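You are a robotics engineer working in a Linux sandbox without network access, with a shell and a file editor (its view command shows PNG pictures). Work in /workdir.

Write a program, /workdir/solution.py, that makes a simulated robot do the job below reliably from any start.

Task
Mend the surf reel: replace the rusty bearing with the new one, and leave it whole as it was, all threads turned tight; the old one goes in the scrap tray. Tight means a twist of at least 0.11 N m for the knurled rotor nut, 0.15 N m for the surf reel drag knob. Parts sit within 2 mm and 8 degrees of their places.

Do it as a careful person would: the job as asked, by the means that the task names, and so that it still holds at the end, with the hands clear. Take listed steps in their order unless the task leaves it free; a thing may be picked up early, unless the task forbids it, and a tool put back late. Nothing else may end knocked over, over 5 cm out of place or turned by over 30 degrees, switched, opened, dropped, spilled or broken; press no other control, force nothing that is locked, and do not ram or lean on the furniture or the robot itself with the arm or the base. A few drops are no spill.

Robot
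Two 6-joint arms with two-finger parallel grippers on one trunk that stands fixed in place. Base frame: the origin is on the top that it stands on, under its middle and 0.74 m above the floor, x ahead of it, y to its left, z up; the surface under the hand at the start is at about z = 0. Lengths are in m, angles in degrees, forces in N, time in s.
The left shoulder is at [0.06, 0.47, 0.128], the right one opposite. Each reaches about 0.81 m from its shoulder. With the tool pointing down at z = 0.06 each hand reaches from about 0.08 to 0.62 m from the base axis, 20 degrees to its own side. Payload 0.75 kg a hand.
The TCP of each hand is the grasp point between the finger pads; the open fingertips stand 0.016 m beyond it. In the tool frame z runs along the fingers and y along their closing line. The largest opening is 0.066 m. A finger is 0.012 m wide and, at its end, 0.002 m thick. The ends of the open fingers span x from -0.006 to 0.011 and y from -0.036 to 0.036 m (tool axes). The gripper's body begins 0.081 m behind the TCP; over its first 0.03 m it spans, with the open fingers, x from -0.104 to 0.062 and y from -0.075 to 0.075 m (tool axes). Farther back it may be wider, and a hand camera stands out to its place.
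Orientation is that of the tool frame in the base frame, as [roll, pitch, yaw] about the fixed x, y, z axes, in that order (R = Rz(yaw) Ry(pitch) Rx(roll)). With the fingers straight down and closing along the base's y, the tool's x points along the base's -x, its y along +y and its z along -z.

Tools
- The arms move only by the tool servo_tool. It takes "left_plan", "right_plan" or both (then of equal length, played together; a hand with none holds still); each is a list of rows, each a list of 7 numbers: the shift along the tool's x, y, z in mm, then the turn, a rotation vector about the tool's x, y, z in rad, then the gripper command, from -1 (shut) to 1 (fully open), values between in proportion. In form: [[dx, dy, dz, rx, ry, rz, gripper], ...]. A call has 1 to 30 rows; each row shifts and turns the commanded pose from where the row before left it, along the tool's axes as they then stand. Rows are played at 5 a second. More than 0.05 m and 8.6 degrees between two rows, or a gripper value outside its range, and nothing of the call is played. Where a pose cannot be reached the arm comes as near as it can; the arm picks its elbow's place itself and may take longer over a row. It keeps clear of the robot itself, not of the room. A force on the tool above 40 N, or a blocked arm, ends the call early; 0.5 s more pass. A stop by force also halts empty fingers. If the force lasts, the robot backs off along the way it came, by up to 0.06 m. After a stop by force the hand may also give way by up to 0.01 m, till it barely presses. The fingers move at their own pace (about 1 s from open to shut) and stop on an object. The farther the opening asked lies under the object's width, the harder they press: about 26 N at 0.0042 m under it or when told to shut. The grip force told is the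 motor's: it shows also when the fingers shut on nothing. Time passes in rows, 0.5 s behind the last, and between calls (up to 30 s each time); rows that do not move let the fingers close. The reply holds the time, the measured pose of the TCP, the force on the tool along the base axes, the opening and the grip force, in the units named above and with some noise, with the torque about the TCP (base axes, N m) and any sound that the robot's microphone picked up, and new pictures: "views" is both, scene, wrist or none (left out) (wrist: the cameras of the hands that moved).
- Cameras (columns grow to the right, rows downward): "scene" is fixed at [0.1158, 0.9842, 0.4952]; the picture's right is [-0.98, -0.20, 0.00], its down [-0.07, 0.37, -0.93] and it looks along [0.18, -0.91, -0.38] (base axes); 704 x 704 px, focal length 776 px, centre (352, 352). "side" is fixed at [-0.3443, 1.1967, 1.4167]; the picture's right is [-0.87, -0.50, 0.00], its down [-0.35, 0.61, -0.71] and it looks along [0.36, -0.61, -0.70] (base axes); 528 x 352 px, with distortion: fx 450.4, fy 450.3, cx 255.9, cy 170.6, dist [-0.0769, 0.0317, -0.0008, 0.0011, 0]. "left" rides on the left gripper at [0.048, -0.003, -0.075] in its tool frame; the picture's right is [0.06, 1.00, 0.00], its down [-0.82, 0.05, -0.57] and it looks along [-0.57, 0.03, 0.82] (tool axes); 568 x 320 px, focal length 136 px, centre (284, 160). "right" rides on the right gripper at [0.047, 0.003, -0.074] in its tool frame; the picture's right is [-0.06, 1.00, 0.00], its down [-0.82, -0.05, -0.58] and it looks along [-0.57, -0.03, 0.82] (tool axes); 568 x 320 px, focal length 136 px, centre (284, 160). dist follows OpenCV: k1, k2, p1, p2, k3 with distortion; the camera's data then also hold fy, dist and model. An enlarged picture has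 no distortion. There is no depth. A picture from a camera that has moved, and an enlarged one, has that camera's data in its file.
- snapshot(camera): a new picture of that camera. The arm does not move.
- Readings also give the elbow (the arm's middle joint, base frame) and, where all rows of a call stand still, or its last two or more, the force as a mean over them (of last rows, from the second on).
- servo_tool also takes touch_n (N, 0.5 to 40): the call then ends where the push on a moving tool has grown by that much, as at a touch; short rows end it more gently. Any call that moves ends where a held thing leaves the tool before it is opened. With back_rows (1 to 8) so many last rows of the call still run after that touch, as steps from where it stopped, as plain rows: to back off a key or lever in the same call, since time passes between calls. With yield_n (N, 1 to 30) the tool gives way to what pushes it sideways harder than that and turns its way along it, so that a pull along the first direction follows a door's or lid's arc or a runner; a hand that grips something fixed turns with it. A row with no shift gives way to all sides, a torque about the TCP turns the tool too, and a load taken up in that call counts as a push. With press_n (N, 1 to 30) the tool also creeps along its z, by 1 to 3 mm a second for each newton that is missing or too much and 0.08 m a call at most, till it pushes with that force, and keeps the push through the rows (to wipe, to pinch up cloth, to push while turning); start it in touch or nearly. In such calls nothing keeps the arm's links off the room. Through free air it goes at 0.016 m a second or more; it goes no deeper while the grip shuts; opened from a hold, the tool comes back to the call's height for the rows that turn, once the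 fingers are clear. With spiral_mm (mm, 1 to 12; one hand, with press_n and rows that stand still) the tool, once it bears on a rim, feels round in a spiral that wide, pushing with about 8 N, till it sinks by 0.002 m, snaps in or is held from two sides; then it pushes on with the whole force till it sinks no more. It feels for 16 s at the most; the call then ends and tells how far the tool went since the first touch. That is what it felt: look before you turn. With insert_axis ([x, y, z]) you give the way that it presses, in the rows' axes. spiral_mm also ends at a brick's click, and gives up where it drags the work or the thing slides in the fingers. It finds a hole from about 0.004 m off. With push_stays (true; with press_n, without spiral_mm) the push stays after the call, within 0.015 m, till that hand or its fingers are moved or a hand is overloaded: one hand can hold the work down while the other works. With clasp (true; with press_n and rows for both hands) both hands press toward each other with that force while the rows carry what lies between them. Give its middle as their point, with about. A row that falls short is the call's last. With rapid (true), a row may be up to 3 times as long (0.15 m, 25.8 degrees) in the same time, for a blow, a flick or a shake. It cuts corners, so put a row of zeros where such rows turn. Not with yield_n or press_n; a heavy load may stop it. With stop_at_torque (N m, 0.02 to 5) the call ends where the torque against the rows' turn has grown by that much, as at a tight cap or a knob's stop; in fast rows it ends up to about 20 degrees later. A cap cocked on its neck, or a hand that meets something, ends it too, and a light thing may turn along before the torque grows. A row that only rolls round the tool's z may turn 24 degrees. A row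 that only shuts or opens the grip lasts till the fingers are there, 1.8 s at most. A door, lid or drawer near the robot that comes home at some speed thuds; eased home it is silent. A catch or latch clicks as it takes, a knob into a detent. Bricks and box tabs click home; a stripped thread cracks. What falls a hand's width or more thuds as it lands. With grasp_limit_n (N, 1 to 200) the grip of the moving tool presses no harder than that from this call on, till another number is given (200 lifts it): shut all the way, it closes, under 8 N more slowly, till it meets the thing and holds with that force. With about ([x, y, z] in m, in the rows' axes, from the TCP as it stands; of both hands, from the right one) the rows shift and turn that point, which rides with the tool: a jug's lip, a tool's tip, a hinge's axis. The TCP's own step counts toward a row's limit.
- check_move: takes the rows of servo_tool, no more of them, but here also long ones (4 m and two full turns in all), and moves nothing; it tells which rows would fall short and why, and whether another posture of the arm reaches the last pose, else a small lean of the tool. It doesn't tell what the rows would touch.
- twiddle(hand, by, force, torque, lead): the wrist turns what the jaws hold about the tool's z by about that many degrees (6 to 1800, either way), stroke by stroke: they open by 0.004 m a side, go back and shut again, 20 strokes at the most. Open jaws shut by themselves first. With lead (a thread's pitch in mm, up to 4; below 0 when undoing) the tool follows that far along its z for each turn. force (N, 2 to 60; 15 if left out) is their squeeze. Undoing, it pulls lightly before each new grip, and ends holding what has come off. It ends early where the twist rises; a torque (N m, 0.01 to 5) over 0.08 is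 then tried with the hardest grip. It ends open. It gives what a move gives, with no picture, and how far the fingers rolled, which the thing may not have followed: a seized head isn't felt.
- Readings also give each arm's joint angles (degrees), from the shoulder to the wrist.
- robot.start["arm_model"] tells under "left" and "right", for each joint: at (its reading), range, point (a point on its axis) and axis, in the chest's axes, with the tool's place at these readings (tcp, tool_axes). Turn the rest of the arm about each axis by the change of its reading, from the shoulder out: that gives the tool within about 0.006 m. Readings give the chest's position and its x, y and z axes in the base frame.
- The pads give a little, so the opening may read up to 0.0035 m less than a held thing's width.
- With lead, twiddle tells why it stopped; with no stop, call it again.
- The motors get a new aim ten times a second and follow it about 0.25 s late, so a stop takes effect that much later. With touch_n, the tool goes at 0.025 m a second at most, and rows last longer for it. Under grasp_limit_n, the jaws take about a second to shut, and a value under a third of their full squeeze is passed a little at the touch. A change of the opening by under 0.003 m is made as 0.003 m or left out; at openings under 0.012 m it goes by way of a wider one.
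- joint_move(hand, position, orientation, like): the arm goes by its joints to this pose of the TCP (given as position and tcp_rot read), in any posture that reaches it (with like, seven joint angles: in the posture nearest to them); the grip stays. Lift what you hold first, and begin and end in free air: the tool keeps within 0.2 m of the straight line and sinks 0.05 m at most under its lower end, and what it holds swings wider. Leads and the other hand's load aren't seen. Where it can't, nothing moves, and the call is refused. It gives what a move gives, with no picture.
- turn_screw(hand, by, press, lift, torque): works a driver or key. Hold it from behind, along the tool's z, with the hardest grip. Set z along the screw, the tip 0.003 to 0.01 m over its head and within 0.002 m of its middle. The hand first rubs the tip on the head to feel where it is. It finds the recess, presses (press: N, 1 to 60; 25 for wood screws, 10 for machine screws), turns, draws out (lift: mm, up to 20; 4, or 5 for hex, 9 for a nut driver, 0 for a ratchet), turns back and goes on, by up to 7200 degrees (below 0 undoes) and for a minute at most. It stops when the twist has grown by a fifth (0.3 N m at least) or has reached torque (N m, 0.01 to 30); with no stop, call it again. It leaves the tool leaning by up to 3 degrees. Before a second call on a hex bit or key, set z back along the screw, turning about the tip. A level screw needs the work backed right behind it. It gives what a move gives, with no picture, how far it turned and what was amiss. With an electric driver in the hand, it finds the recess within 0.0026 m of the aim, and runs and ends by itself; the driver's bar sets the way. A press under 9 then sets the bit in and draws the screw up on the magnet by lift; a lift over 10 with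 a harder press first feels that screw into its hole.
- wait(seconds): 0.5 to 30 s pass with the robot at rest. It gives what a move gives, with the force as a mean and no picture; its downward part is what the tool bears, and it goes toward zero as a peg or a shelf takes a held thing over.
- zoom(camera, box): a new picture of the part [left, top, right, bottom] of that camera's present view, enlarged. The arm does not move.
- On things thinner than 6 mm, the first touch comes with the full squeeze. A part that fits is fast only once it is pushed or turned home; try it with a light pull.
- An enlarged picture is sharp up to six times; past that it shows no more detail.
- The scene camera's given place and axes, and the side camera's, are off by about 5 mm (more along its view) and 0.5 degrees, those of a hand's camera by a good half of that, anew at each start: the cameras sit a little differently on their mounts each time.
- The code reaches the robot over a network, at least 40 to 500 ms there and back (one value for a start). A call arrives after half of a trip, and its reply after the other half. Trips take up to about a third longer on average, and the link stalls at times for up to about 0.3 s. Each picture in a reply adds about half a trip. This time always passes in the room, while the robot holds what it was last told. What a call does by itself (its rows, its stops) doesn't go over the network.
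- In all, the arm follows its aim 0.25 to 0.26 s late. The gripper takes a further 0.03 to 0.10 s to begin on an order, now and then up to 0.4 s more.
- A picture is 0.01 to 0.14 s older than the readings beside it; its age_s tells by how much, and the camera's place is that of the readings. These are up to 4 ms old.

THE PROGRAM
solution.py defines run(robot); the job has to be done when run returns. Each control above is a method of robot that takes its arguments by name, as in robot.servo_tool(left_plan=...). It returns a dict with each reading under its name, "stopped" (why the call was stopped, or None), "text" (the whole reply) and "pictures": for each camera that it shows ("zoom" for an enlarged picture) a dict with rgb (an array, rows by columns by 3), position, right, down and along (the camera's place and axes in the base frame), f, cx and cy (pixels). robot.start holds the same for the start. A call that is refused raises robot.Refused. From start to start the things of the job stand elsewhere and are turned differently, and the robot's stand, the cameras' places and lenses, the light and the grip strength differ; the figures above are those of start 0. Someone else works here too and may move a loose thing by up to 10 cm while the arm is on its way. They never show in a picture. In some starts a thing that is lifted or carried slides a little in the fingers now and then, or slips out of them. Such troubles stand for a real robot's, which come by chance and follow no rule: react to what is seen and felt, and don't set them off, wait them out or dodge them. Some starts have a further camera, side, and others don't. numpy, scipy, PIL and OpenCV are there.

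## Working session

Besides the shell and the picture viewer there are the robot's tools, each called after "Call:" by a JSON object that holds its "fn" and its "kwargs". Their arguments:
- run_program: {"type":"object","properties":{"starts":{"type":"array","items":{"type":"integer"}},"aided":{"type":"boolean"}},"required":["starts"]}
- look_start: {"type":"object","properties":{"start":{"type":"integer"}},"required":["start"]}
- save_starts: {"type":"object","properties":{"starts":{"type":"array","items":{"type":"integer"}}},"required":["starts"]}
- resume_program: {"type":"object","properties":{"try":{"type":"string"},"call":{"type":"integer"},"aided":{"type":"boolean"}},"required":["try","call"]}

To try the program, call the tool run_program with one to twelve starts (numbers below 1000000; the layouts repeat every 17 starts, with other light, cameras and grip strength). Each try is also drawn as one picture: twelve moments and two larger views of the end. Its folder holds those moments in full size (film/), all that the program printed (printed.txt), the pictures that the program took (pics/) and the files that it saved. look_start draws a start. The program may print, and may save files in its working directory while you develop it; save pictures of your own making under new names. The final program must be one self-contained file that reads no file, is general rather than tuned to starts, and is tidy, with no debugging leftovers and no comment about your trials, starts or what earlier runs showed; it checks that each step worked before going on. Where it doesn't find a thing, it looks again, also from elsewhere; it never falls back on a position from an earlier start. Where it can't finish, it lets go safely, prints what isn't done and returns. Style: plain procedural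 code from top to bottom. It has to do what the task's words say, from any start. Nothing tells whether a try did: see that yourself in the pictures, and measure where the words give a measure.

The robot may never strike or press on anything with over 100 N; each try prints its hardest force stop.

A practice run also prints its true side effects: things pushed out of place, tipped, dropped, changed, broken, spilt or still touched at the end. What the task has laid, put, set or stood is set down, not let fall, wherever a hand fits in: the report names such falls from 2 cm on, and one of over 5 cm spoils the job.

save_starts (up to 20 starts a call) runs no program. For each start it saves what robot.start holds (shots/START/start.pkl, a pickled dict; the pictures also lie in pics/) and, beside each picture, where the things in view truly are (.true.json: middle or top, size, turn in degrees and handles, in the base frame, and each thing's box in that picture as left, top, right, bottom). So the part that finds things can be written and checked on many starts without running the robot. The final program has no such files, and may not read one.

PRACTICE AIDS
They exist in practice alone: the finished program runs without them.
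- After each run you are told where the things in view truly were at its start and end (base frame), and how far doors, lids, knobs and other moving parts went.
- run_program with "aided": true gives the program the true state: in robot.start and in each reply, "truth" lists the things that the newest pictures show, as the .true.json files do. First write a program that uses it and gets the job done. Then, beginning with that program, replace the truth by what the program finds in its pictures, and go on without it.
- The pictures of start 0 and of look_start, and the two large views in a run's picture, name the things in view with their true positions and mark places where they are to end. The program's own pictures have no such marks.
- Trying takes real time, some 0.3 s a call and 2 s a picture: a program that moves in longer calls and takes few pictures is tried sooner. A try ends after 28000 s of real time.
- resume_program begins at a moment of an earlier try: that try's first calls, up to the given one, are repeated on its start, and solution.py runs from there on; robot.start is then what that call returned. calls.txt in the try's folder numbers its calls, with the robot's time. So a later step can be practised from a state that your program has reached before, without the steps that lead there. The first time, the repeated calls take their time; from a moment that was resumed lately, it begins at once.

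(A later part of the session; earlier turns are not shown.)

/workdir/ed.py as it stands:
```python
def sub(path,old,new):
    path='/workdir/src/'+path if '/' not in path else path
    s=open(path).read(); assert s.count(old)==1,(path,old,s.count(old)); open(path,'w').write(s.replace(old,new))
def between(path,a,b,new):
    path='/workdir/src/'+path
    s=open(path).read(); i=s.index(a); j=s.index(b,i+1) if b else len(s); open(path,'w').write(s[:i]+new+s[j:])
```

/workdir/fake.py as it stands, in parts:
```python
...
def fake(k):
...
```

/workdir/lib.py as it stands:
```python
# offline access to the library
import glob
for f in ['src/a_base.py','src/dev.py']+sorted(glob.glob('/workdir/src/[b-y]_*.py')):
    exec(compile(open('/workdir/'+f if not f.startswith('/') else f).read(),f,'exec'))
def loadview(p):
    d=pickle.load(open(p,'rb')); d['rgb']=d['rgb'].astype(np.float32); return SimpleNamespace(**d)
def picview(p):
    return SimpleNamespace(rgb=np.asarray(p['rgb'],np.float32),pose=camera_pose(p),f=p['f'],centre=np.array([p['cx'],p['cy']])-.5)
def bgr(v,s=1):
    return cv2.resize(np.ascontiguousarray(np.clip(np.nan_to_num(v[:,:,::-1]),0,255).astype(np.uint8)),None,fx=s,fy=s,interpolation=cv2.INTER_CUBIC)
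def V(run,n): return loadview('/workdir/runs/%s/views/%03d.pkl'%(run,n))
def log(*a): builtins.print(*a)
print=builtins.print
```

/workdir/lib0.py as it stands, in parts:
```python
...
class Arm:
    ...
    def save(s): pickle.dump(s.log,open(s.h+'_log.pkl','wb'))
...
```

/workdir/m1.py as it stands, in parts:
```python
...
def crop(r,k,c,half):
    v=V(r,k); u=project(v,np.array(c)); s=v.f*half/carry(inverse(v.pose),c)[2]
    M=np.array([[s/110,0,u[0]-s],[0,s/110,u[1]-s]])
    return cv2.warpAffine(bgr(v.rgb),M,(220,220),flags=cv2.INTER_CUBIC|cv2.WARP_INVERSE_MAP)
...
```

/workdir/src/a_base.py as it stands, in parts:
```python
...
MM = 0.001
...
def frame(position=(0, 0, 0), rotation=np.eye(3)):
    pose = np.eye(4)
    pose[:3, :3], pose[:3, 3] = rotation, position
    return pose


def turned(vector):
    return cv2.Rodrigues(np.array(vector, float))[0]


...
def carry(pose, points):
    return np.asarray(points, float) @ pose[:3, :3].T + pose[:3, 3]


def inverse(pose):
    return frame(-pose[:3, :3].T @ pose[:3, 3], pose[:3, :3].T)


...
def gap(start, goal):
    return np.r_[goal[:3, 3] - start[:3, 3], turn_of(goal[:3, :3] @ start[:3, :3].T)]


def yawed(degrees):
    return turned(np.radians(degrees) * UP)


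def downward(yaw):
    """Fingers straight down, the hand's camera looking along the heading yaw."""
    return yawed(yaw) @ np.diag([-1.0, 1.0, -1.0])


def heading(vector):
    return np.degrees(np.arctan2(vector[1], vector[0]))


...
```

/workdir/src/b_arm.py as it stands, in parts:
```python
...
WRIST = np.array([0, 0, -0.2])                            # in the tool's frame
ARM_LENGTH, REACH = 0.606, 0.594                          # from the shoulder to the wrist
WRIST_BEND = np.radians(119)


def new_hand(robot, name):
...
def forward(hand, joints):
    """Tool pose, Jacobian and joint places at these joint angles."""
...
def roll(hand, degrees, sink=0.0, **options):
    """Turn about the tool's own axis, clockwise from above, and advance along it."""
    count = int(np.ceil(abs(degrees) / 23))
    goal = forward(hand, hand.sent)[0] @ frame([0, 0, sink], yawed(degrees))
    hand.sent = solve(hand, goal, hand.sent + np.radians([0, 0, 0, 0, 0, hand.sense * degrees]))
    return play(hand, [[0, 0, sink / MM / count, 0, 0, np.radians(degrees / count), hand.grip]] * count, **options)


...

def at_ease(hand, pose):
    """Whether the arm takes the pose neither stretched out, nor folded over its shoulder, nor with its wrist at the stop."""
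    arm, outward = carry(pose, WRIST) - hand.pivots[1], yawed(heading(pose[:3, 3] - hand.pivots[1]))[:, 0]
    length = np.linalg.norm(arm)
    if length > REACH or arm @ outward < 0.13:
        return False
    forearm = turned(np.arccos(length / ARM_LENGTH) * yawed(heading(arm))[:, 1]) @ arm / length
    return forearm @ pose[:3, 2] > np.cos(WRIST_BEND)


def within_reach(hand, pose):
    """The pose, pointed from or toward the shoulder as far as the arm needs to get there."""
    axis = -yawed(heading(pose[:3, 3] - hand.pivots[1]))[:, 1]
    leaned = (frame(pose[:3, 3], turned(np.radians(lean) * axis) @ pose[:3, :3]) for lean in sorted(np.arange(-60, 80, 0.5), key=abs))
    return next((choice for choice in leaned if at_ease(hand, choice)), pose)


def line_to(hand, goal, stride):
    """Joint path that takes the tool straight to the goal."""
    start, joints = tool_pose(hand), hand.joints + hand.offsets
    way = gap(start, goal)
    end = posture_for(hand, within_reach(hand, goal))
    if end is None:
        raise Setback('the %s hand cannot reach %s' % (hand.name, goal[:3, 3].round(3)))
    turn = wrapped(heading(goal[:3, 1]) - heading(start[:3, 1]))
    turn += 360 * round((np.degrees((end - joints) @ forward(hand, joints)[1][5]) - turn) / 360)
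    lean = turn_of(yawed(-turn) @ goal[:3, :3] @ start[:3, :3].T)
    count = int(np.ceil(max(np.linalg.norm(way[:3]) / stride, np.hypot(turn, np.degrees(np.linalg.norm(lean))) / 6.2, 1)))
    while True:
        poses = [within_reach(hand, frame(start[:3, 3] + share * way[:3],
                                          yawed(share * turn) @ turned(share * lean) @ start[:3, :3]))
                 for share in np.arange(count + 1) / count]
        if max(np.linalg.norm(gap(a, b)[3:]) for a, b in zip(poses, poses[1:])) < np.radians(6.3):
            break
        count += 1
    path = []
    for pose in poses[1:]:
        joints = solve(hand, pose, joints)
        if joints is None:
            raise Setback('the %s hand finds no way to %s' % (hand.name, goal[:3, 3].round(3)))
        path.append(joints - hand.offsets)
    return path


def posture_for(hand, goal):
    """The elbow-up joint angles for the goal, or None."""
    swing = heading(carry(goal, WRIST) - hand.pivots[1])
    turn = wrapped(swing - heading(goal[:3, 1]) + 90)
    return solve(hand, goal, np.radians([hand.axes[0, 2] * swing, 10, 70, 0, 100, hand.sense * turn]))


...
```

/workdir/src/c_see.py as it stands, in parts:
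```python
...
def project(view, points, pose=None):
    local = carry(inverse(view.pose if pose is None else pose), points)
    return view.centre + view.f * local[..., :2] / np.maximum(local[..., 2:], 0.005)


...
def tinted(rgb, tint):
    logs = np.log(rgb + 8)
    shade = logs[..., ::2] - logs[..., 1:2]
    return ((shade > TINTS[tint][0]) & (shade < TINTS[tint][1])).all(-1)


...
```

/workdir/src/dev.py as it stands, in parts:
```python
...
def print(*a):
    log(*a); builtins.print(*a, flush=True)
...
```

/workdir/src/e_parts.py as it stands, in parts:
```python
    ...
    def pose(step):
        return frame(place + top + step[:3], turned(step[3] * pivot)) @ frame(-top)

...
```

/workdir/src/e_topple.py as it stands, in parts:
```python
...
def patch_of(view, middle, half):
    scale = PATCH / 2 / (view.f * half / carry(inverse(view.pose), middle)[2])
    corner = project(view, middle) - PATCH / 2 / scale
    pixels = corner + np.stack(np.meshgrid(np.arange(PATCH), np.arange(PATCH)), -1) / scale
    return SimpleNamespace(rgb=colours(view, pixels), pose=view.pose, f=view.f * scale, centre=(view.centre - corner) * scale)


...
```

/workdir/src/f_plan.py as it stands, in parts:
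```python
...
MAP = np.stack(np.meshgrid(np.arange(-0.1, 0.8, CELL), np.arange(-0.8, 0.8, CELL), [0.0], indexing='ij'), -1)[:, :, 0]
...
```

View /workdir/m.png

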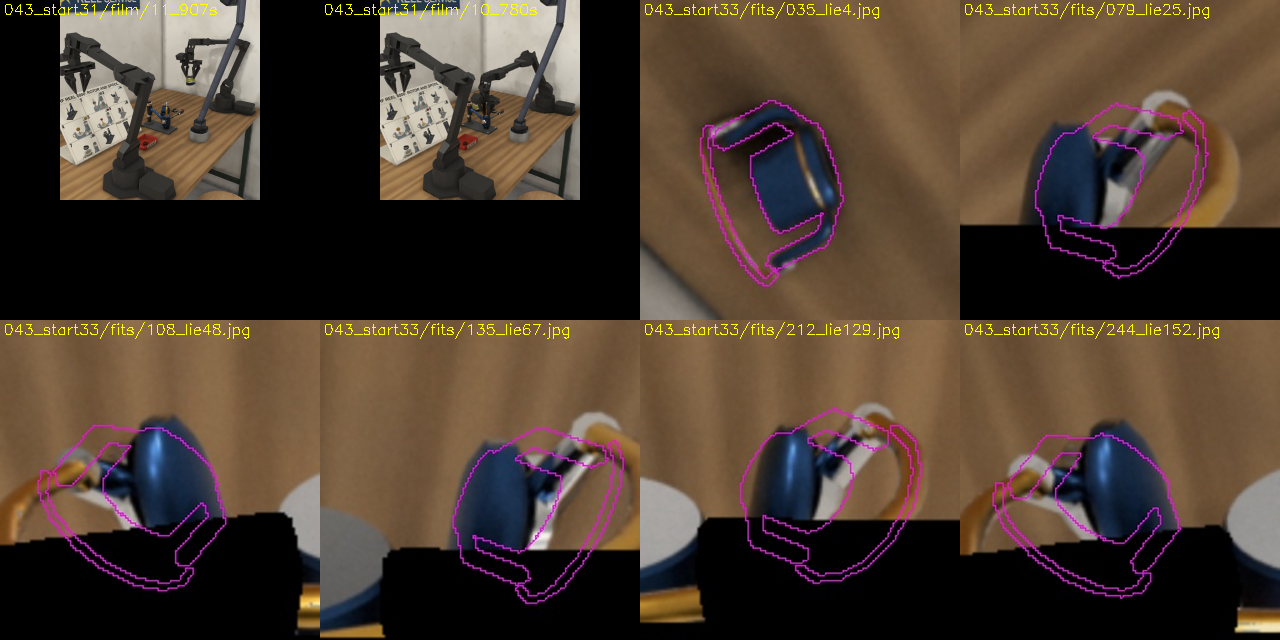

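```bash
cd /workdir && cat > t.py <<'E'
exec(open('fake.py').read())
job=fake(14); h=job.right
for p,t in (((209,-266,240),(-1.9,13.9)),((161.5,-333.6,277.7),(1.6,.4)),((152.9,-322,271),(1,0)),((122,-270,245),(0,0)),((110,-193,245),(0,0))):
    z=np.r_[np.radians(t),0]; z[2]=-np.sqrt(1-z@z)
    R=turned(np.cross([0,0,-1],z))@downward(90)
    q=posture_for(h,frame(np.array(p)*MM,R)); print(p,forward(h,q)[2][2].round(3),np.degrees(q).round())
for s in (31,33,22,24,18,20,25,27,29):
    m=cv2.imread('runs/043_start%d/map.png'%s)[::5,::5][::-1,::-1]; bare=m[...,1]>0
    rows=bare[30:60]; print(s,'bare from y',np.median([MAP[0,np.argmax(r),1] for r in rows]).round(2),'to',np.median([MAP[0,len(r)-1-np.argmax(r[::-1]),1] for r in rows]).round(2), 'x',MAP[np.nonzero(bare[:,30:60].mean(1)>.5)[0][[0,-1]],0,0])
E
python3 t.py; python3 -c "
from PIL import Image
a=Image.open('runs/043_start31/film/11_907s.png'); print(a.size); a.crop((a.width*.45,0,a.width,a.height*.7)).resize((500,640)).save('m.png')"
```

```text
(209, -266, 240) [ 0.004 -0.526  0.424] [ 45. -26. 114.  11.  84. -45.]
(161.5, -333.6, 277.7) [-0.013 -0.572  0.407] [ 55. -35. 112.  -1. 102. -36.]
(152.9, -322, 271) [-0.003 -0.573  0.409] [ 59. -34. 113.  -1. 101. -31.]
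(122, -270, 245) [ 0.033 -0.555  0.421] [ 73. -28. 114.  -0.  95. -17.]
(110, -193, 245) [ 0.057 -0.488  0.433] [ 80. -15. 102.  -0.  92. -10.]
31 bare from y -0.51 to 0.12 x [-0.1   0.58]
33 bare from y -0.62 to 0.45 x [-0.1   0.65]
22 bare from y -0.48 to 0.56 x [-0.07  0.61]
24 bare from y -0.58 to 0.76 x [-0.06  0.73]
18 bare from y -0.77 to 0.35 x [-0.04  0.75]
20 bare from y -0.68 to 0.79 x [-0.02  0.74]
25 bare from y -0.61 to 0.42 x [-0.1   0.59]
27 bare from y -0.6 to 0.16 x [-0.1   0.56]
29 bare from y -0.64 to 0.53 x [-0.1   0.68]
(640, 400)
```

View /workdir/m.png

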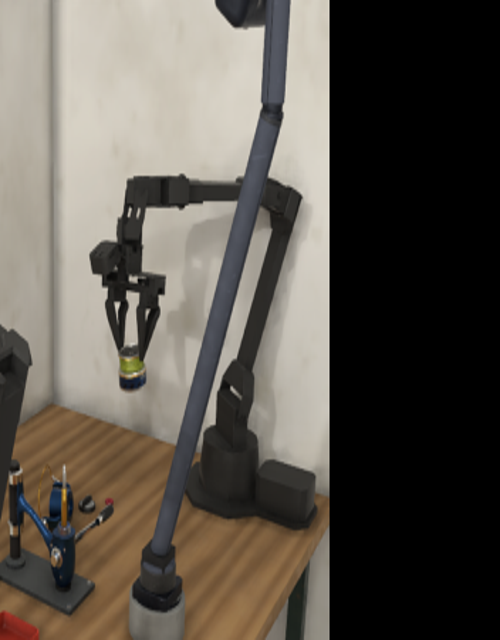

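```bash
cd /workdir && sed -n '/DROP rusty/,$p' runs/043_start20/log.txt | grep "rusty" | head -24 | cut -c1-110; sed -n '/DROP rusty/,$p' runs/043_start24/log.txt | grep "rusty" | head -12 | cut -c1-110; cat > t.py <<'E'
exec(open('lib.py').read())
ims=[]
for run,p,rng in (('043_start20',(.256,.206,.005),range(36,60)),('043_start24',(.29,.142,.012),range(35,70)),('043_start31',(.088,.154,.005),range(30,60)),('043_start23',(.297,.085,.009),range(30,60))):
    k=0
    for n in rng:
        try: v=V(run,n)
        except Exception: continue
        u=project(v,np.array(p)); s=v.f/carry(inverse(v.pose),np.array(p))[2]
        if (u>10).all() and (u<[558,310]).all() and s>700 and k<4:
            k+=1; im=bgr(patch_of(v,np.array(p),.04).rgb,2)[:210,:210].copy(); im=cv2.resize(bgr(patch_of(v,np.array(p),.04).rgb,2),(210,210)); cv2.putText(im,'%s %d'%(run[-2:],n),(2,12),0,.5,(255,255,255)); ims.append(im)
while len(ims)%6: ims.append(ims[0]*0)
cv2.imwrite('m.png',np.vstack([np.hstack(ims[i:i+6]) for i in range(0,len(ims),6)]))
E
python3 t.py
```

```text
DROP rusty bearing [289.  92. 128.] ([0.256, 0.206, 0.005], 0)
Trying again: the rusty bearing slipped out
no rusty bearing 41 0.15
measure rusty bearing 42 like 0.74 share 0.86 [245.8 203.9   0.4] 0.0
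FOUND rusty bearing [0.2458 0.2039 0.0004] None
PICK rusty bearing left [0.2458 0.2039 0.0004] -90 [0. 0.] 0.02120955573570185 None
no rusty bearing 48 0.0
no rusty bearing 49 0.04
Trying again: the rusty bearing is not where it was
no rusty bearing 50 0.0
measure rusty bearing 51 like 0.48 share 0.41 [259.6 182.2   0.3] 0.0
toppled rusty bearing tint 0.78 wood 0.03 clear 0.53 [260.4 180.1   1. ] [ 90. -86.]
no rusty bearing 52 0.0
toppled rusty bearing tint 0.00 wood 0.00 clear 0.49 [340.5 129.1   1.4] [ 90. 172.]
no rusty bearing 53 0.0
toppled rusty bearing tint 0.00 wood 0.00 clear 0.29 [337.4 134.7   4.5] [ 90. 169.]
no rusty bearing 54 0.0
toppled rusty bearing tint 0.06 wood 0.61 clear 0.90 [293.5 135.2 -22.8] [90. 75.]
no rusty bearing 55 0.0
measure rusty bearing 56 like 0.43 share 0.34 [262.5 186.9   0.2] 0.0
toppled rusty bearing tint 0.80 wood 0.02 clear 0.38 [259.5 183.8   1. ] [90. 15.]
no rusty bearing 57 0.0
toppled rusty bearing tint 0.00 wood 0.00 clear 0.38 [342.7 127.6   1.4] [90. -6.]
no rusty bearing 58 0.0
DROP rusty bearing [281. 191. 330.] ([0.29, 0.142, 0.012], 90)
Trying again: the rusty bearing slipped out
no rusty bearing 36 0.15
no rusty bearing 37 0.08
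toppled rusty bearing tint 0.37 wood 0.14 clear 0.89 [215.  248.6   1. ] [ 90. -19.]
no rusty bearing 38 0.0
toppled rusty bearing tint 0.00 wood 0.00 clear 0.62 [258.5 262.8   1.4] [90. 90.]
no rusty bearing 39 0.0
toppled rusty bearing tint 0.00 wood 0.00 clear 0.75 [312.9 262.1   0.9] [90. 80.]
no rusty bearing 40 0.0
toppled rusty bearing tint 0.26 wood 0.01 clear 0.77 [276.9 149.7   3. ] [ 90. -90.]
no rusty bearing 41 0.16
```

View /workdir/m.png

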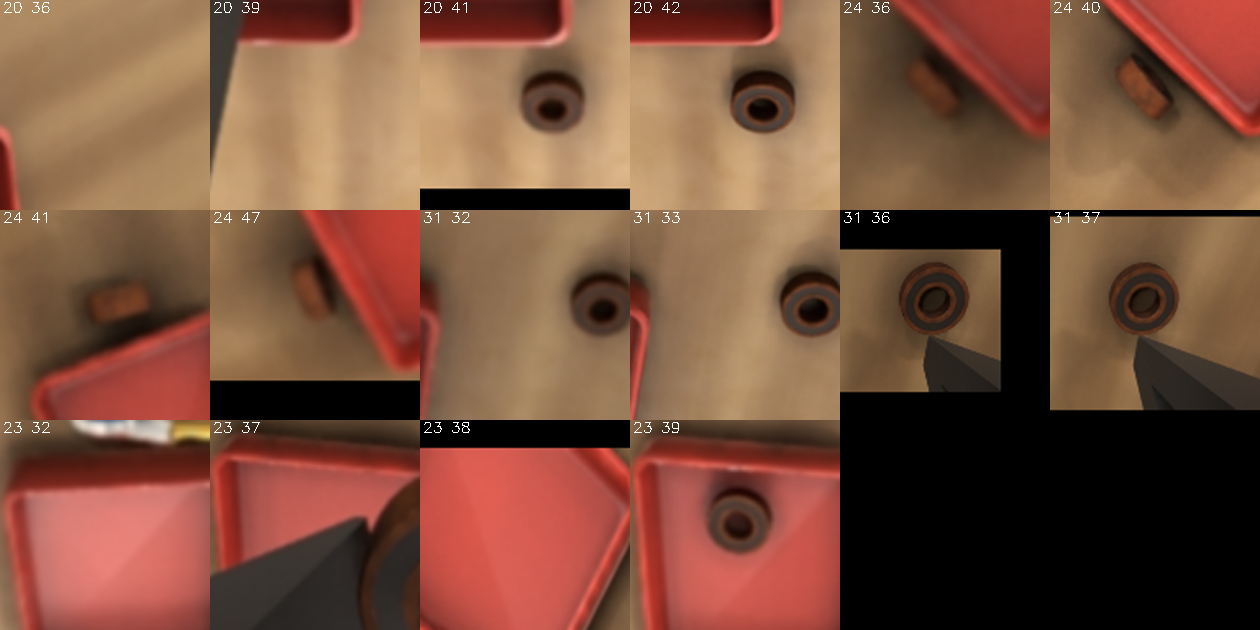

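```bash
cd /workdir && grep -n "offsets\|^mount\|stand fit 4[3-7]\|plate match" runs/043_start20/log.txt | cut -c1-120;  grep -h "^offsets left" runs/04[03]_*/log.txt | head -20; cat > t.py <<'E'
exec(open('lib.py').read())
for run,n,p in (('043_start24',40,(.29,.142,.02)),('043_start24',41,(.29,.142,.02)),('043_start24',47,(.29,.142,.02)),('043_start24',36,(.29,.142,.02))):
    v=V(run,n); q=patch_of(v,np.array(p),.02).rgb.reshape(-1,3); L=np.log((q+8)/(q[:,1:2]+8)); m=(L[:,0]>.42)&(L[:,2]<-.25)
    print(run,n,m.mean().round(2),np.percentile(L[m][:,[0,2]],[10,50,90],axis=0).round(2).tolist(),np.nanpercentile(L[:,0][L[:,0]<.45],[50,90]).round(2))
for run in ('043_start20','043_start24','043_start31','043_start23','043_start33','043_start25'):
    v=V(run,12); q=v.rgb.reshape(-1,3); L=np.log((q+8)/(q[:,1:2]+8)); r=L[:,0]>.6; w=tinted(q,'wood')
    print(run,'red',r.sum() and np.percentile(L[r][:,[0,2]],[2,50,98],axis=0).round(2).tolist(),'wood',np.percentile(L[w][:,[0,2]],[1,50,99.5],axis=0).round(2).tolist())
ims=[cv2.imread(f) for f in sorted(glob.glob('runs/043_start20/fits/04[5-7]*'))][-1:]+[bgr(V('043_start20',48).rgb)]
cv2.imwrite('m.png',np.hstack(ims))
E
python3 t.py
```

```text
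2:mount right [-2.6  4.6 -0.3] [-0.19 -0.1   0.4 ] 0.92
3:mount right [-2.6  4.6 -0.2] [-0.2  -0.11  0.39] 0.99
6:plate match 0.61 [ 0.28  -0.088] 4.0
12:plate match 0.63 [ 0.266 -0.09 ] 4.0
17:offsets right [ 1.8  -0.24  0.88 -4.77 -2.92  1.1 ]
310:mount left [1.8 0.2 3.4] [-0.03 -0.04 -0.15] 0.99
312:plate match 0.53 [ 0.2879 -0.0812] 4.48971899681459
313:stand fit 47 16 63 0 [-4.4  4.2  3.9] [-0.42  1.52  6.38]
314:stand fit 47 18 66 0 [-1.1  1.1 -0. ] [-0.17 -0.18 -0.01]
315:stand fit 47 18 64 0 [ 2.2 -1.4  0.2] [ 0.22  0.36 -0.02]
316:offsets left [ -0.57   6.22 -12.4    1.98   6.4    6.69]
offsets left [ 0.02 -0.29  0.41 -0.06 -2.14 -0.04]
offsets left [ 1.16 -0.52  0.87 -0.39 -0.25  3.37]
offsets left [ 1.32  0.41 -0.39 -0.3  -0.71  0.  ]
offsets left [ 0.19 -2.31  3.1   4.6  -4.08 -1.4 ]
offsets left [ 1.07  0.16  0.42 -3.01 -0.26  0.11]
offsets left [-0.58  0.01 -0.04  1.64  0.11 -0.03]
offsets left [ 0.02 -0.35  0.35 -0.06 -2.23 -0.02]
offsets left [ -0.57   6.22 -12.4    1.98   6.4    6.69]
offsets left [ 0.51  0.95 -2.51 -0.28  1.16  0.21]
offsets left [ 1.05  0.09  0.5  -2.99 -0.61  0.15]
offsets left [-0.56  0.14 -0.27  1.6   1.13  0.2 ]
offsets left [ 2.51  3.67 -6.67 -3.27  1.87  0.82]
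offsets left [ 0.61 -1.29  1.95 -1.02 -0.91 -1.74]
offsets left [ 1.16  0.11 -0.27 -0.24  0.4   3.55]
offsets left [ 0.32  0.81 -2.29  4.28 -0.87 -1.35]
043_start24 40 0.17 [[0.47, -0.48], [0.53, -0.41], [0.58, -0.31]] [0.26 0.28]
043_start24 41 0.21 [[0.45, -0.46], [0.53, -0.41], [0.61, -0.29]] [0.26 0.36]
043_start24 47 0.16 [[0.45, -0.44], [0.53, -0.4], [0.59, -0.28]] [0.28 0.31]
043_start24 36 0.19 [[0.45, -0.46], [0.52, -0.41], [0.54, -0.29]] [0.26 0.35]
043_start20 red [[0.61, -0.36], [0.66, -0.09], [1.08, -0.06]] wood [[0.16, -0.39], [0.24, -0.34], [0.28, -0.19]]
043_start24 red 0 wood [[0.23, -0.39], [0.26, -0.36], [0.3, -0.28]]
043_start31 red [[0.6, -0.33], [0.69, -0.09], [1.08, -0.06]] wood [[0.15, -0.39], [0.24, -0.34], [0.28, -0.18]]
043_start23 red [[0.6, -0.3], [0.71, -0.09], [1.1, -0.06]] wood [[0.16, -0.39], [0.24, -0.34], [0.29, -0.19]]
043_start33 red [[0.6, -0.31], [0.69, -0.1], [1.06, -0.04]] wood [[0.15, -0.41], [0.24, -0.33], [0.3, -0.18]]
043_start25 red 0 wood [[0.2, -0.39], [0.25, -0.35], [0.29, -0.22]]
```

View /workdir/m.png

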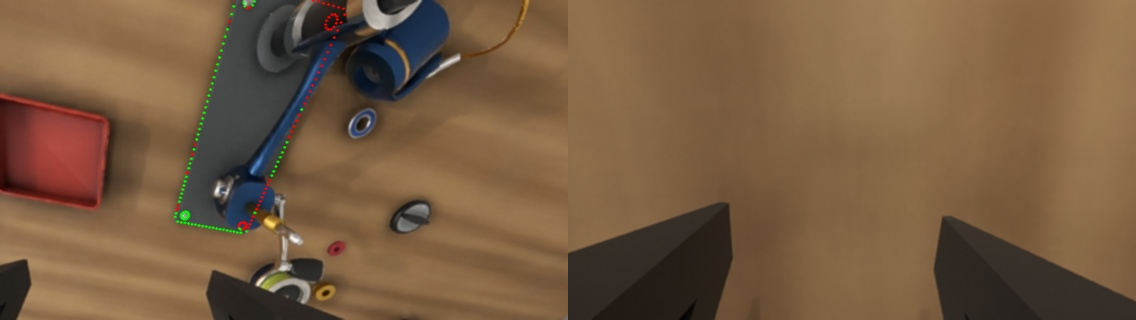

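```bash
cd /workdir
cat > e.py <<'E'
from ed import *
sub('b_arm.py',"count = int(np.ceil(abs(degrees) / 23))","count = int(abs(degrees) / 23) + 1")
sub('b_arm.py',"WRIST_BEND = np.radians(119)\n","WRIST_BEND = np.radians(119)\nELBOW_ROOM = 0.03                                         # how far an elbow may stand out sideways behind its shoulder\n")
between('b_arm.py','def at_ease','def line_to','''def at_ease(hand, pose):
    """Whether the arm takes the pose neither stretched out nor folded back, and without its wrist at the stop."""
    arm, outward = carry(pose, WRIST) - hand.pivots[1], yawed(heading(pose[:3, 3] - hand.pivots[1]))[:, 0]
    length = np.linalg.norm(arm)
    if length > REACH or arm @ outward < 0.13:
        return False
    bend = turned(np.arccos(length / ARM_LENGTH) * yawed(heading(arm))[:, 1])
    upper_arm, forearm = bend.T @ arm / length, bend @ arm / length
    sticks_out = upper_arm @ outward < 0 and upper_arm[1] * np.sign(hand.pivots[1, 1]) * ARM_LENGTH / 2 > ELBOW_ROOM
    return not sticks_out and forearm @ pose[:3, 2] > np.cos(WRIST_BEND)


def within_reach(hand, pose):
    """The pose, kept off the shoulder and pointed from or toward it as far as the arm needs to get there."""
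    out = (pose[:3, 3] - hand.pivots[1]) * [1, 1, 0]
    place = pose[:3, 3] + out * max((0.14 + 0.34 * pose[2, 3]) / np.linalg.norm(out) - 1, 0)
    axis = -yawed(heading(out))[:, 1]
    leaned = (frame(place, turned(np.radians(lean) * axis) @ pose[:3, :3]) for lean in sorted(np.arange(-60, 80, 0.5), key=abs))
    return next((choice for choice in leaned if at_ease(hand, choice)), frame(place, pose[:3, :3]))


''')
between('b_arm.py','    while True:\n        poses','    path = []','''    for count in range(count, 4 * count + 10):
        poses = [within_reach(hand, frame(start[:3, 3] + share * way[:3],
                                          yawed(share * turn) @ turned(share * lean) @ start[:3, :3]))
                 for share in np.arange(1, count + 1) / count]
        steps = np.array([gap(a, b) for a, b in zip([start] + poses, poses)])
        if np.linalg.norm(steps[:, 3:], axis=1).max() < np.radians(6.3) and np.linalg.norm(steps[:, :3], axis=1).max() < 0.04:
            break
''')
sub('b_arm.py',"    for pose in poses[1:]:\n","    for pose in poses:\n")
E
python3 e.py; sed -n '/^def line_to/,/^def posture_for/p' src/b_arm.py
```

```text
def line_to(hand, goal, stride):
    """Joint path that takes the tool straight to the goal."""
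    start, joints = tool_pose(hand), hand.joints + hand.offsets
    way = gap(start, goal)
    end = posture_for(hand, within_reach(hand, goal))
    if end is None:
        raise Setback('the %s hand cannot reach %s' % (hand.name, goal[:3, 3].round(3)))
    turn = wrapped(heading(goal[:3, 1]) - heading(start[:3, 1]))
    turn += 360 * round((np.degrees((end - joints) @ forward(hand, joints)[1][5]) - turn) / 360)
    lean = turn_of(yawed(-turn) @ goal[:3, :3] @ start[:3, :3].T)
    count = int(np.ceil(max(np.linalg.norm(way[:3]) / stride, np.hypot(turn, np.degrees(np.linalg.norm(lean))) / 6.2, 1)))
    for count in range(count, 4 * count + 10):
        poses = [within_reach(hand, frame(start[:3, 3] + share * way[:3],
                                          yawed(share * turn) @ turned(share * lean) @ start[:3, :3]))
                 for share in np.arange(1, count + 1) / count]
        steps = np.array([gap(a, b) for a, b in zip([start] + poses, poses)])
        if np.linalg.norm(steps[:, 3:], axis=1).max() < np.radians(6.3) and np.linalg.norm(steps[:, :3], axis=1).max() < 0.04:
            break
    path = []
    for pose in poses:
        joints = solve(hand, pose, joints)
        if joints is None:
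            raise Setback('the %s hand finds no way to %s' % (hand.name, goal[:3, 3].round(3)))
        path.append(joints - hand.offsets)
    return path


def posture_for(hand, goal):
```

```bash
cd /workdir; ls; wc -l src/*.py; cat mk.sh; cat src/a_base.py src/b_arm.py
```

```text
__pycache__
ba1.py
ba2.py
drops.pkl
e.py
ed.py
empty.py
fake.py
fing1.py
fing2.py
fits
fp.py
geo.py
kin1.py
kin2.py
layouts.pkl
lg.sh
lib.py
lib0.py
log.txt
m.png
m1.py
mk.sh
mont.py
pics
runs
shots
sl.sh
solution.py
src
start0
t.py
t1.py
t2.py
t3.py
t4.py
t5.py
ts4.pkl
v
x.py
x1.py
x2.py
x3.py
x4.py
x5.py
x6.py
x7.py
x8.py
xh.py
y.py
y2.py
   79 src/a_base.py
  265 src/b_arm.py
  161 src/c_see.py
  105 src/d_stand.py
   92 src/dev.py
  187 src/e_parts.py
   90 src/e_topple.py
  281 src/f_plan.py
  252 src/g_look.py
  527 src/h_work.py
 2039 total
#!/bin/bash
# usage: mk.sh main.py
cd /workdir; cat src/a_base.py src/dev.py src/[b-y]_*.py $1 > solution.py; python3 -m py_compile solution.py
"""Replace the rusty bearing of the surf reel and put the reel together again."""
import itertools
from types import SimpleNamespace

import cv2
import numpy as np
from scipy.spatial.transform import Rotation

MM = 0.001
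UP = np.array([0.0, 0.0, 1.0])


class GiveUp(Exception):
    """The job cannot be finished."""


class Setback(Exception):
    """A step went wrong and may be tried again."""


# ---------------------------------------------------------------- geometry

def frame(position=(0, 0, 0), rotation=np.eye(3)):
    pose = np.eye(4)
    pose[:3, :3], pose[:3, 3] = rotation, position
    return pose


def turned(vector):
    return cv2.Rodrigues(np.array(vector, float))[0]


def turn_of(rotation):
    return Rotation.from_matrix(rotation).as_rotvec()


def carry(pose, points):
    return np.asarray(points, float) @ pose[:3, :3].T + pose[:3, 3]


def inverse(pose):
    return frame(-pose[:3, :3].T @ pose[:3, 3], pose[:3, :3].T)


def shifted(pose, shift):
    return frame(pose[:3, 3] + shift, pose[:3, :3])


def nudged(pose, step):
    """The pose shifted by step[:3] and turned about its own origin by step[3:]."""
    return frame(pose[:3, 3] + step[:3], turned(step[3:]) @ pose[:3, :3])


def gap(start, goal):
    return np.r_[goal[:3, 3] - start[:3, 3], turn_of(goal[:3, :3] @ start[:3, :3].T)]


def yawed(degrees):
    return turned(np.radians(degrees) * UP)


def downward(yaw):
    """Fingers straight down, the hand's camera looking along the heading yaw."""
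    return yawed(yaw) @ np.diag([-1.0, 1.0, -1.0])


def heading(vector):
    return np.degrees(np.arctan2(vector[1], vector[0]))


def wrapped(degrees, period=360):
    return (degrees + period / 2) % period - period / 2


def circle(count):
    angles = np.linspace(0, 2 * np.pi, count, endpoint=False)
    return np.c_[np.cos(angles), np.sin(angles), np.zeros(count)]


# ---------------------------------------------------------------- arms

JOINTS = [0, 1, 3, 4, 5, 6]
PLAY = np.radians([0.10, 0.70, 0.32, 0.15, 0.22, 0.12])   # half the friction band of each joint
FULL_WIDTH = 66 * MM
TIP, TOUCH = 16 * MM, 17.3 * MM                           # fingertips beyond the TCP, as seen and as felt
WRIST = np.array([0, 0, -0.2])                            # in the tool's frame
ARM_LENGTH, REACH = 0.606, 0.594                          # from the shoulder to the wrist
WRIST_BEND = np.radians(119)
ELBOW_ROOM = 0.03                                         # how far an elbow may stand out sideways behind its shoulder


def new_hand(robot, name):
    model, chest = robot.start['arm_model'][name], np.array(robot.start['chest position'])
    axes = np.array(model['axis'])[JOINTS]
    hand = SimpleNamespace(
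        robot=robot, name=name, grip=1.0, offsets=np.zeros(6), way=np.zeros(6), sag=np.zeros(6), located=False,
        load=None, hold=None, span=None, play=PLAY,
        zero=np.radians(model['at'])[JOINTS], limits=np.radians(model['range'])[JOINTS],
        pivots=np.array(model['point'])[JOINTS] + chest, axes=axes / np.linalg.norm(axes, axis=1)[:, None],
        tool=frame(model['tcp'] + chest, Rotation.from_matrix(np.transpose(model['tool_axes'])).as_matrix()))
    hand.sense = np.sign(hand.axes[5] @ hand.tool[:3, 2])
    note(hand, robot.start)
    hand.sent = hand.joints.copy()
    hand.first_picture = robot.start['pictures'][name]
    hand.told_mount = inverse(forward(hand, hand.joints)[0]) @ camera_pose(hand.first_picture)
    hand.mount, hand.balance = hand.told_mount, white_balance(hand.first_picture)
    return hand


def forward(hand, joints):
    """Tool pose, Jacobian and joint places at these joint angles."""
    pose, pivots, axes = np.eye(4), np.zeros((6, 3)), np.zeros((6, 3))
    for j in range(6):
        pivots[j], axes[j] = carry(pose, hand.pivots[j]), pose[:3, :3] @ hand.axes[j]
        turn = turned(hand.axes[j] * (joints[j] - hand.zero[j]))
        pose = pose @ frame(hand.pivots[j] - turn @ hand.pivots[j], turn)
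    pose = pose @ hand.tool
    return pose, np.r_[np.cross(axes, pose[:3, 3] - pivots).T, axes.T], pivots


def solve(hand, goal, joints):
    """Joint angles near the given ones that put the tool at the goal, or None."""
    for _ in range(30):
        pose, jacobian, _ = forward(hand, joints)
        miss = gap(pose, goal)
        if np.abs(miss).max() < 1e-5:
            return joints
        step = np.linalg.solve(jacobian.T @ jacobian + 1e-7 * np.eye(6), jacobian.T @ miss)
        joints = joints + step * min(1, 0.4 / np.abs(step).max())
    return None


def note(hand, reply):
    """Take over the readings of a reply."""
    read = frame(reply[hand.name + '_position'],
                 Rotation.from_euler('xyz', reply[hand.name + '_tcp_rot'], degrees=True).as_matrix())
    coarse = np.radians(reply[hand.name + '_joint angles'])[JOINTS]
    fine = solve(hand, read, coarse)
    hand.joints = fine if fine is not None and np.abs(fine - coarse).max() < 0.01 else coarse
    hand.width = reply[hand.name + '_grip_width']
    hand.reply = reply


def tool_pose(hand):
    """Where the tool truly is, as far as the pictures have told."""
    return forward(hand, hand.joints + hand.offsets)[0]


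def holding(hand):
    return hand.load is not None and abs(hand.width - hand.span) < 2.5 * MM


def play(hand, rows, **options):
    """Play rows. False if they ended at the torque asked for; any other stop ends the step that asked for them."""
    for first in range(0, len(rows), 30):
        plan = [[float(v) for v in row] for row in rows[first:first + 30]]
        try:
            note(hand, hand.robot.servo_tool(**{hand.name + '_plan': plan}, **options))
            trouble = hand.reply['stopped'] or 'short by' in hand.reply['text'] and 'the arm fell short'
        except hand.robot.Refused as refusal:
            trouble = str(refusal)
        if trouble and 'torque grew' in trouble:
            hand.sent = np.r_[hand.sent[:5], hand.joints[5]]
            return False
        if trouble:
            show('STOPPED', hand)  # DEV
            hand.sent, hand.way = hand.joints.copy(), np.zeros(6)
            raise Setback(trouble)
        if hand.load and not holding(hand):
            raise Setback('the %s slipped out' % hand.load.name)
    return True


def still(hand, count=1):
    return [[0] * 6 + [hand.grip]] * count


def command(hand, aims, rest=1, wiggle=0):
    """Send the motors through these joint angles, after each twisting to and fro by the wiggle."""
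    rows = []
    for aim in aims:
        step = inverse(forward(hand, hand.sent)[0]) @ forward(hand, aim)[0]
        rows.append([*step[:3, 3] / MM, *turn_of(step[:3, :3]), hand.grip])
        rows += [[0, 0, 0, 0, 0, np.radians(twist), hand.grip] for twist in (wiggle, -wiggle) if wiggle]
        hand.sent, wiggle = aim, -wiggle
    play(hand, rows + still(hand, rest))


def lead(hand, path):
    """Aims that take the joints through the path, each led by its friction band where it turns round."""
    lag, turning_point, aims = hand.sent - hand.joints, hand.joints.copy(), []
    for joints in path:
        moved = np.abs(joints - turning_point) > np.radians(0.04)
        way = np.where(moved, np.sign(joints - turning_point), hand.way)
        lag += (way - hand.way) * hand.play
        turning_point[moved], hand.way = joints[moved], way
        aims.append(joints + lag)
    return aims


def relax(hand):
    """Stop pushing on whatever the tool touches."""
    hand.way = np.zeros(6)
    command(hand, [hand.joints + hand.sag])


def roll(hand, degrees, sink=0.0, **options):
    """Turn about the tool's own axis, clockwise from above, and advance along it."""
    count = int(abs(degrees) / 23) + 1
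    goal = forward(hand, hand.sent)[0] @ frame([0, 0, sink], yawed(degrees))
    hand.sent = solve(hand, goal, hand.sent + np.radians([0, 0, 0, 0, 0, hand.sense * degrees]))
    return play(hand, [[0, 0, sink / MM / count, 0, 0, np.radians(degrees / count), hand.grip]] * count, **options)


def stretch(hand, pose):
    return np.linalg.norm(carry(pose, WRIST) - hand.pivots[1])


def at_ease(hand, pose):
    """Whether the arm takes the pose neither stretched out nor folded back, and without its wrist at the stop."""
    arm, outward = carry(pose, WRIST) - hand.pivots[1], yawed(heading(pose[:3, 3] - hand.pivots[1]))[:, 0]
    length = np.linalg.norm(arm)
    if length > REACH or arm @ outward < 0.13:
        return False
    bend = turned(np.arccos(length / ARM_LENGTH) * yawed(heading(arm))[:, 1])
    upper_arm, forearm = bend.T @ arm / length, bend @ arm / length
    sticks_out = upper_arm @ outward < 0 and upper_arm[1] * np.sign(hand.pivots[1, 1]) * ARM_LENGTH / 2 > ELBOW_ROOM
    return not sticks_out and forearm @ pose[:3, 2] > np.cos(WRIST_BEND)


def within_reach(hand, pose):
    """The pose, kept off the shoulder and pointed from or toward it as far as the arm needs to get there."""
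    out = (pose[:3, 3] - hand.pivots[1]) * [1, 1, 0]
    place = pose[:3, 3] + out * max((0.14 + 0.34 * pose[2, 3]) / np.linalg.norm(out) - 1, 0)
    axis = -yawed(heading(out))[:, 1]
    leaned = (frame(place, turned(np.radians(lean) * axis) @ pose[:3, :3]) for lean in sorted(np.arange(-60, 80, 0.5), key=abs))
    return next((choice for choice in leaned if at_ease(hand, choice)), frame(place, pose[:3, :3]))


def line_to(hand, goal, stride):
    """Joint path that takes the tool straight to the goal."""
    start, joints = tool_pose(hand), hand.joints + hand.offsets
    way = gap(start, goal)
    end = posture_for(hand, within_reach(hand, goal))
    if end is None:
        raise Setback('the %s hand cannot reach %s' % (hand.name, goal[:3, 3].round(3)))
    turn = wrapped(heading(goal[:3, 1]) - heading(start[:3, 1]))
    turn += 360 * round((np.degrees((end - joints) @ forward(hand, joints)[1][5]) - turn) / 360)
    lean = turn_of(yawed(-turn) @ goal[:3, :3] @ start[:3, :3].T)
    count = int(np.ceil(max(np.linalg.norm(way[:3]) / stride, np.hypot(turn, np.degrees(np.linalg.norm(lean))) / 6.2, 1)))
    for count in range(count, 4 * count + 10):
        poses = [within_reach(hand, frame(start[:3, 3] + share * way[:3],
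                                          yawed(share * turn) @ turned(share * lean) @ start[:3, :3]))
                 for share in np.arange(1, count + 1) / count]
        steps = np.array([gap(a, b) for a, b in zip([start] + poses, poses)])
        if np.linalg.norm(steps[:, 3:], axis=1).max() < np.radians(6.3) and np.linalg.norm(steps[:, :3], axis=1).max() < 0.04:
            break
    path = []
    for pose in poses:
        joints = solve(hand, pose, joints)
        if joints is None:
            raise Setback('the %s hand finds no way to %s' % (hand.name, goal[:3, 3].round(3)))
        path.append(joints - hand.offsets)
    return path


def posture_for(hand, goal):
    """The elbow-up joint angles for the goal, or None."""
    swing = heading(carry(goal, WRIST) - hand.pivots[1])
    turn = wrapped(swing - heading(goal[:3, 1]) + 90)
    return solve(hand, goal, np.radians([hand.axes[0, 2] * swing, 10, 70, 0, 100, hand.sense * turn]))


def move(hand, goal, stride=0.035, rest=1):
    command(hand, lead(hand, line_to(hand, goal, stride)), rest)


def settle(hand, goal, across=0.5 * MM, height=1.5 * MM, tilt=0.8, tries=8):
    """Close in on a nearby goal; the sticky wrist is left alone while the tilt is good enough."""
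    goal = within_reach(hand, goal)
    for attempt in range(tries + 1):
        pose, jacobian, _ = forward(hand, hand.joints + hand.offsets)
        miss = gap(pose, goal)
        askew = np.degrees(np.linalg.norm(miss[3:5])) > tilt or np.degrees(abs(miss[5])) > 1.5
        level = abs(miss[2]) < height
        if np.linalg.norm(miss[:2]) < across and level and not askew:
            hand.sag = hand.sent - hand.joints - hand.way * hand.play
            log('settled', attempt, (miss[:3] / MM).round(1), np.degrees(miss[3:]).round(1))  # DEV
            return True
        if attempt == tries:
            break
        step = np.zeros(6)
        if askew:
            step = np.linalg.solve(jacobian, miss)
        else:
            weight = np.array([1, 1, 0.15 if level else 1])
            lever = jacobian[:3, :3] * weight[:, None]
            step[:3] = np.linalg.solve(lever.T @ lever + np.diag([1e-5, 2e-3 if level else 1e-4, 1e-4]),
                                       lever.T @ (miss[:3] * weight))
        step *= min(1, np.radians(2.5) / np.abs(step).max())
        wanted, way = hand.joints + step, hand.way
        command(hand, lead(hand, [wanted]))
        overshoot = (hand.joints - wanted) * hand.way * (hand.way * way < 0)
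        hand.play = np.clip(hand.play - np.where(overshoot > 0, 0.3, 0.1) * overshoot, 0.4 * PLAY, 1.2 * PLAY)
        log('     step', np.degrees(step[:3]).round(2), np.degrees(overshoot[:3]).round(2), np.degrees(hand.play).round(2))  # DEV
    log('NOT settled', (miss[:3] / MM).round(1), np.degrees(miss[3:]).round(1))  # DEV
    return False


def slide(hand, goal, stride=1.5 * MM, push=5.0, lag=4.5 * MM, wiggle=0):
    """Go to the goal in short steps. False where something holds the tool back."""
    path = line_to(hand, goal, stride)
    aims = lead(hand, path)
    places = [forward(hand, joints)[0][:3, 3] for joints in [hand.joints] + path]
    way, behind = (places[-1] - places[0]) / np.linalg.norm(places[-1] - places[0]), 0.0
    for first in range(0, len(path), 2):
        command(hand, aims[first:first + 2], 1, wiggle)
        before, behind = behind, (places[min(first + 2, len(path))] - forward(hand, hand.joints)[0][:3, 3]) @ way
        force = -way @ hand.reply[hand.name + '_wrist_force']
        log('   slide z %.1f behind %.1f force %.1f' % (tool_pose(hand)[2, 3] / MM, behind / MM, force), (gap(goal, tool_pose(hand))[:2] / MM).round(1), np.degrees(tool_pose(hand)[:2, 2]).round(1))  # DEV
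        if behind > lag or force > push * (1 if behind - before > stride / 2 else 1.8):
            return False
    return True


def dip(hand, depth):
    """Lower the tool by the shoulder alone, so that no other joint slips and takes it aside."""
    joints = hand.joints + hand.offsets
    slide(hand, forward(hand, joints - np.eye(6)[1] * depth / forward(hand, joints)[1][2, 1])[0], 1.2 * MM)


def set_width(hand, width):
    hand.grip = float(np.clip(2 * width / FULL_WIDTH - 1, -1, 1))
    play(hand, still(hand))


def tool_yaw(hand):
    return heading(tool_pose(hand)[:3, 1]) - 90


def wrist_angle(hand):
    return hand.sense * np.degrees(hand.joints[5])
```

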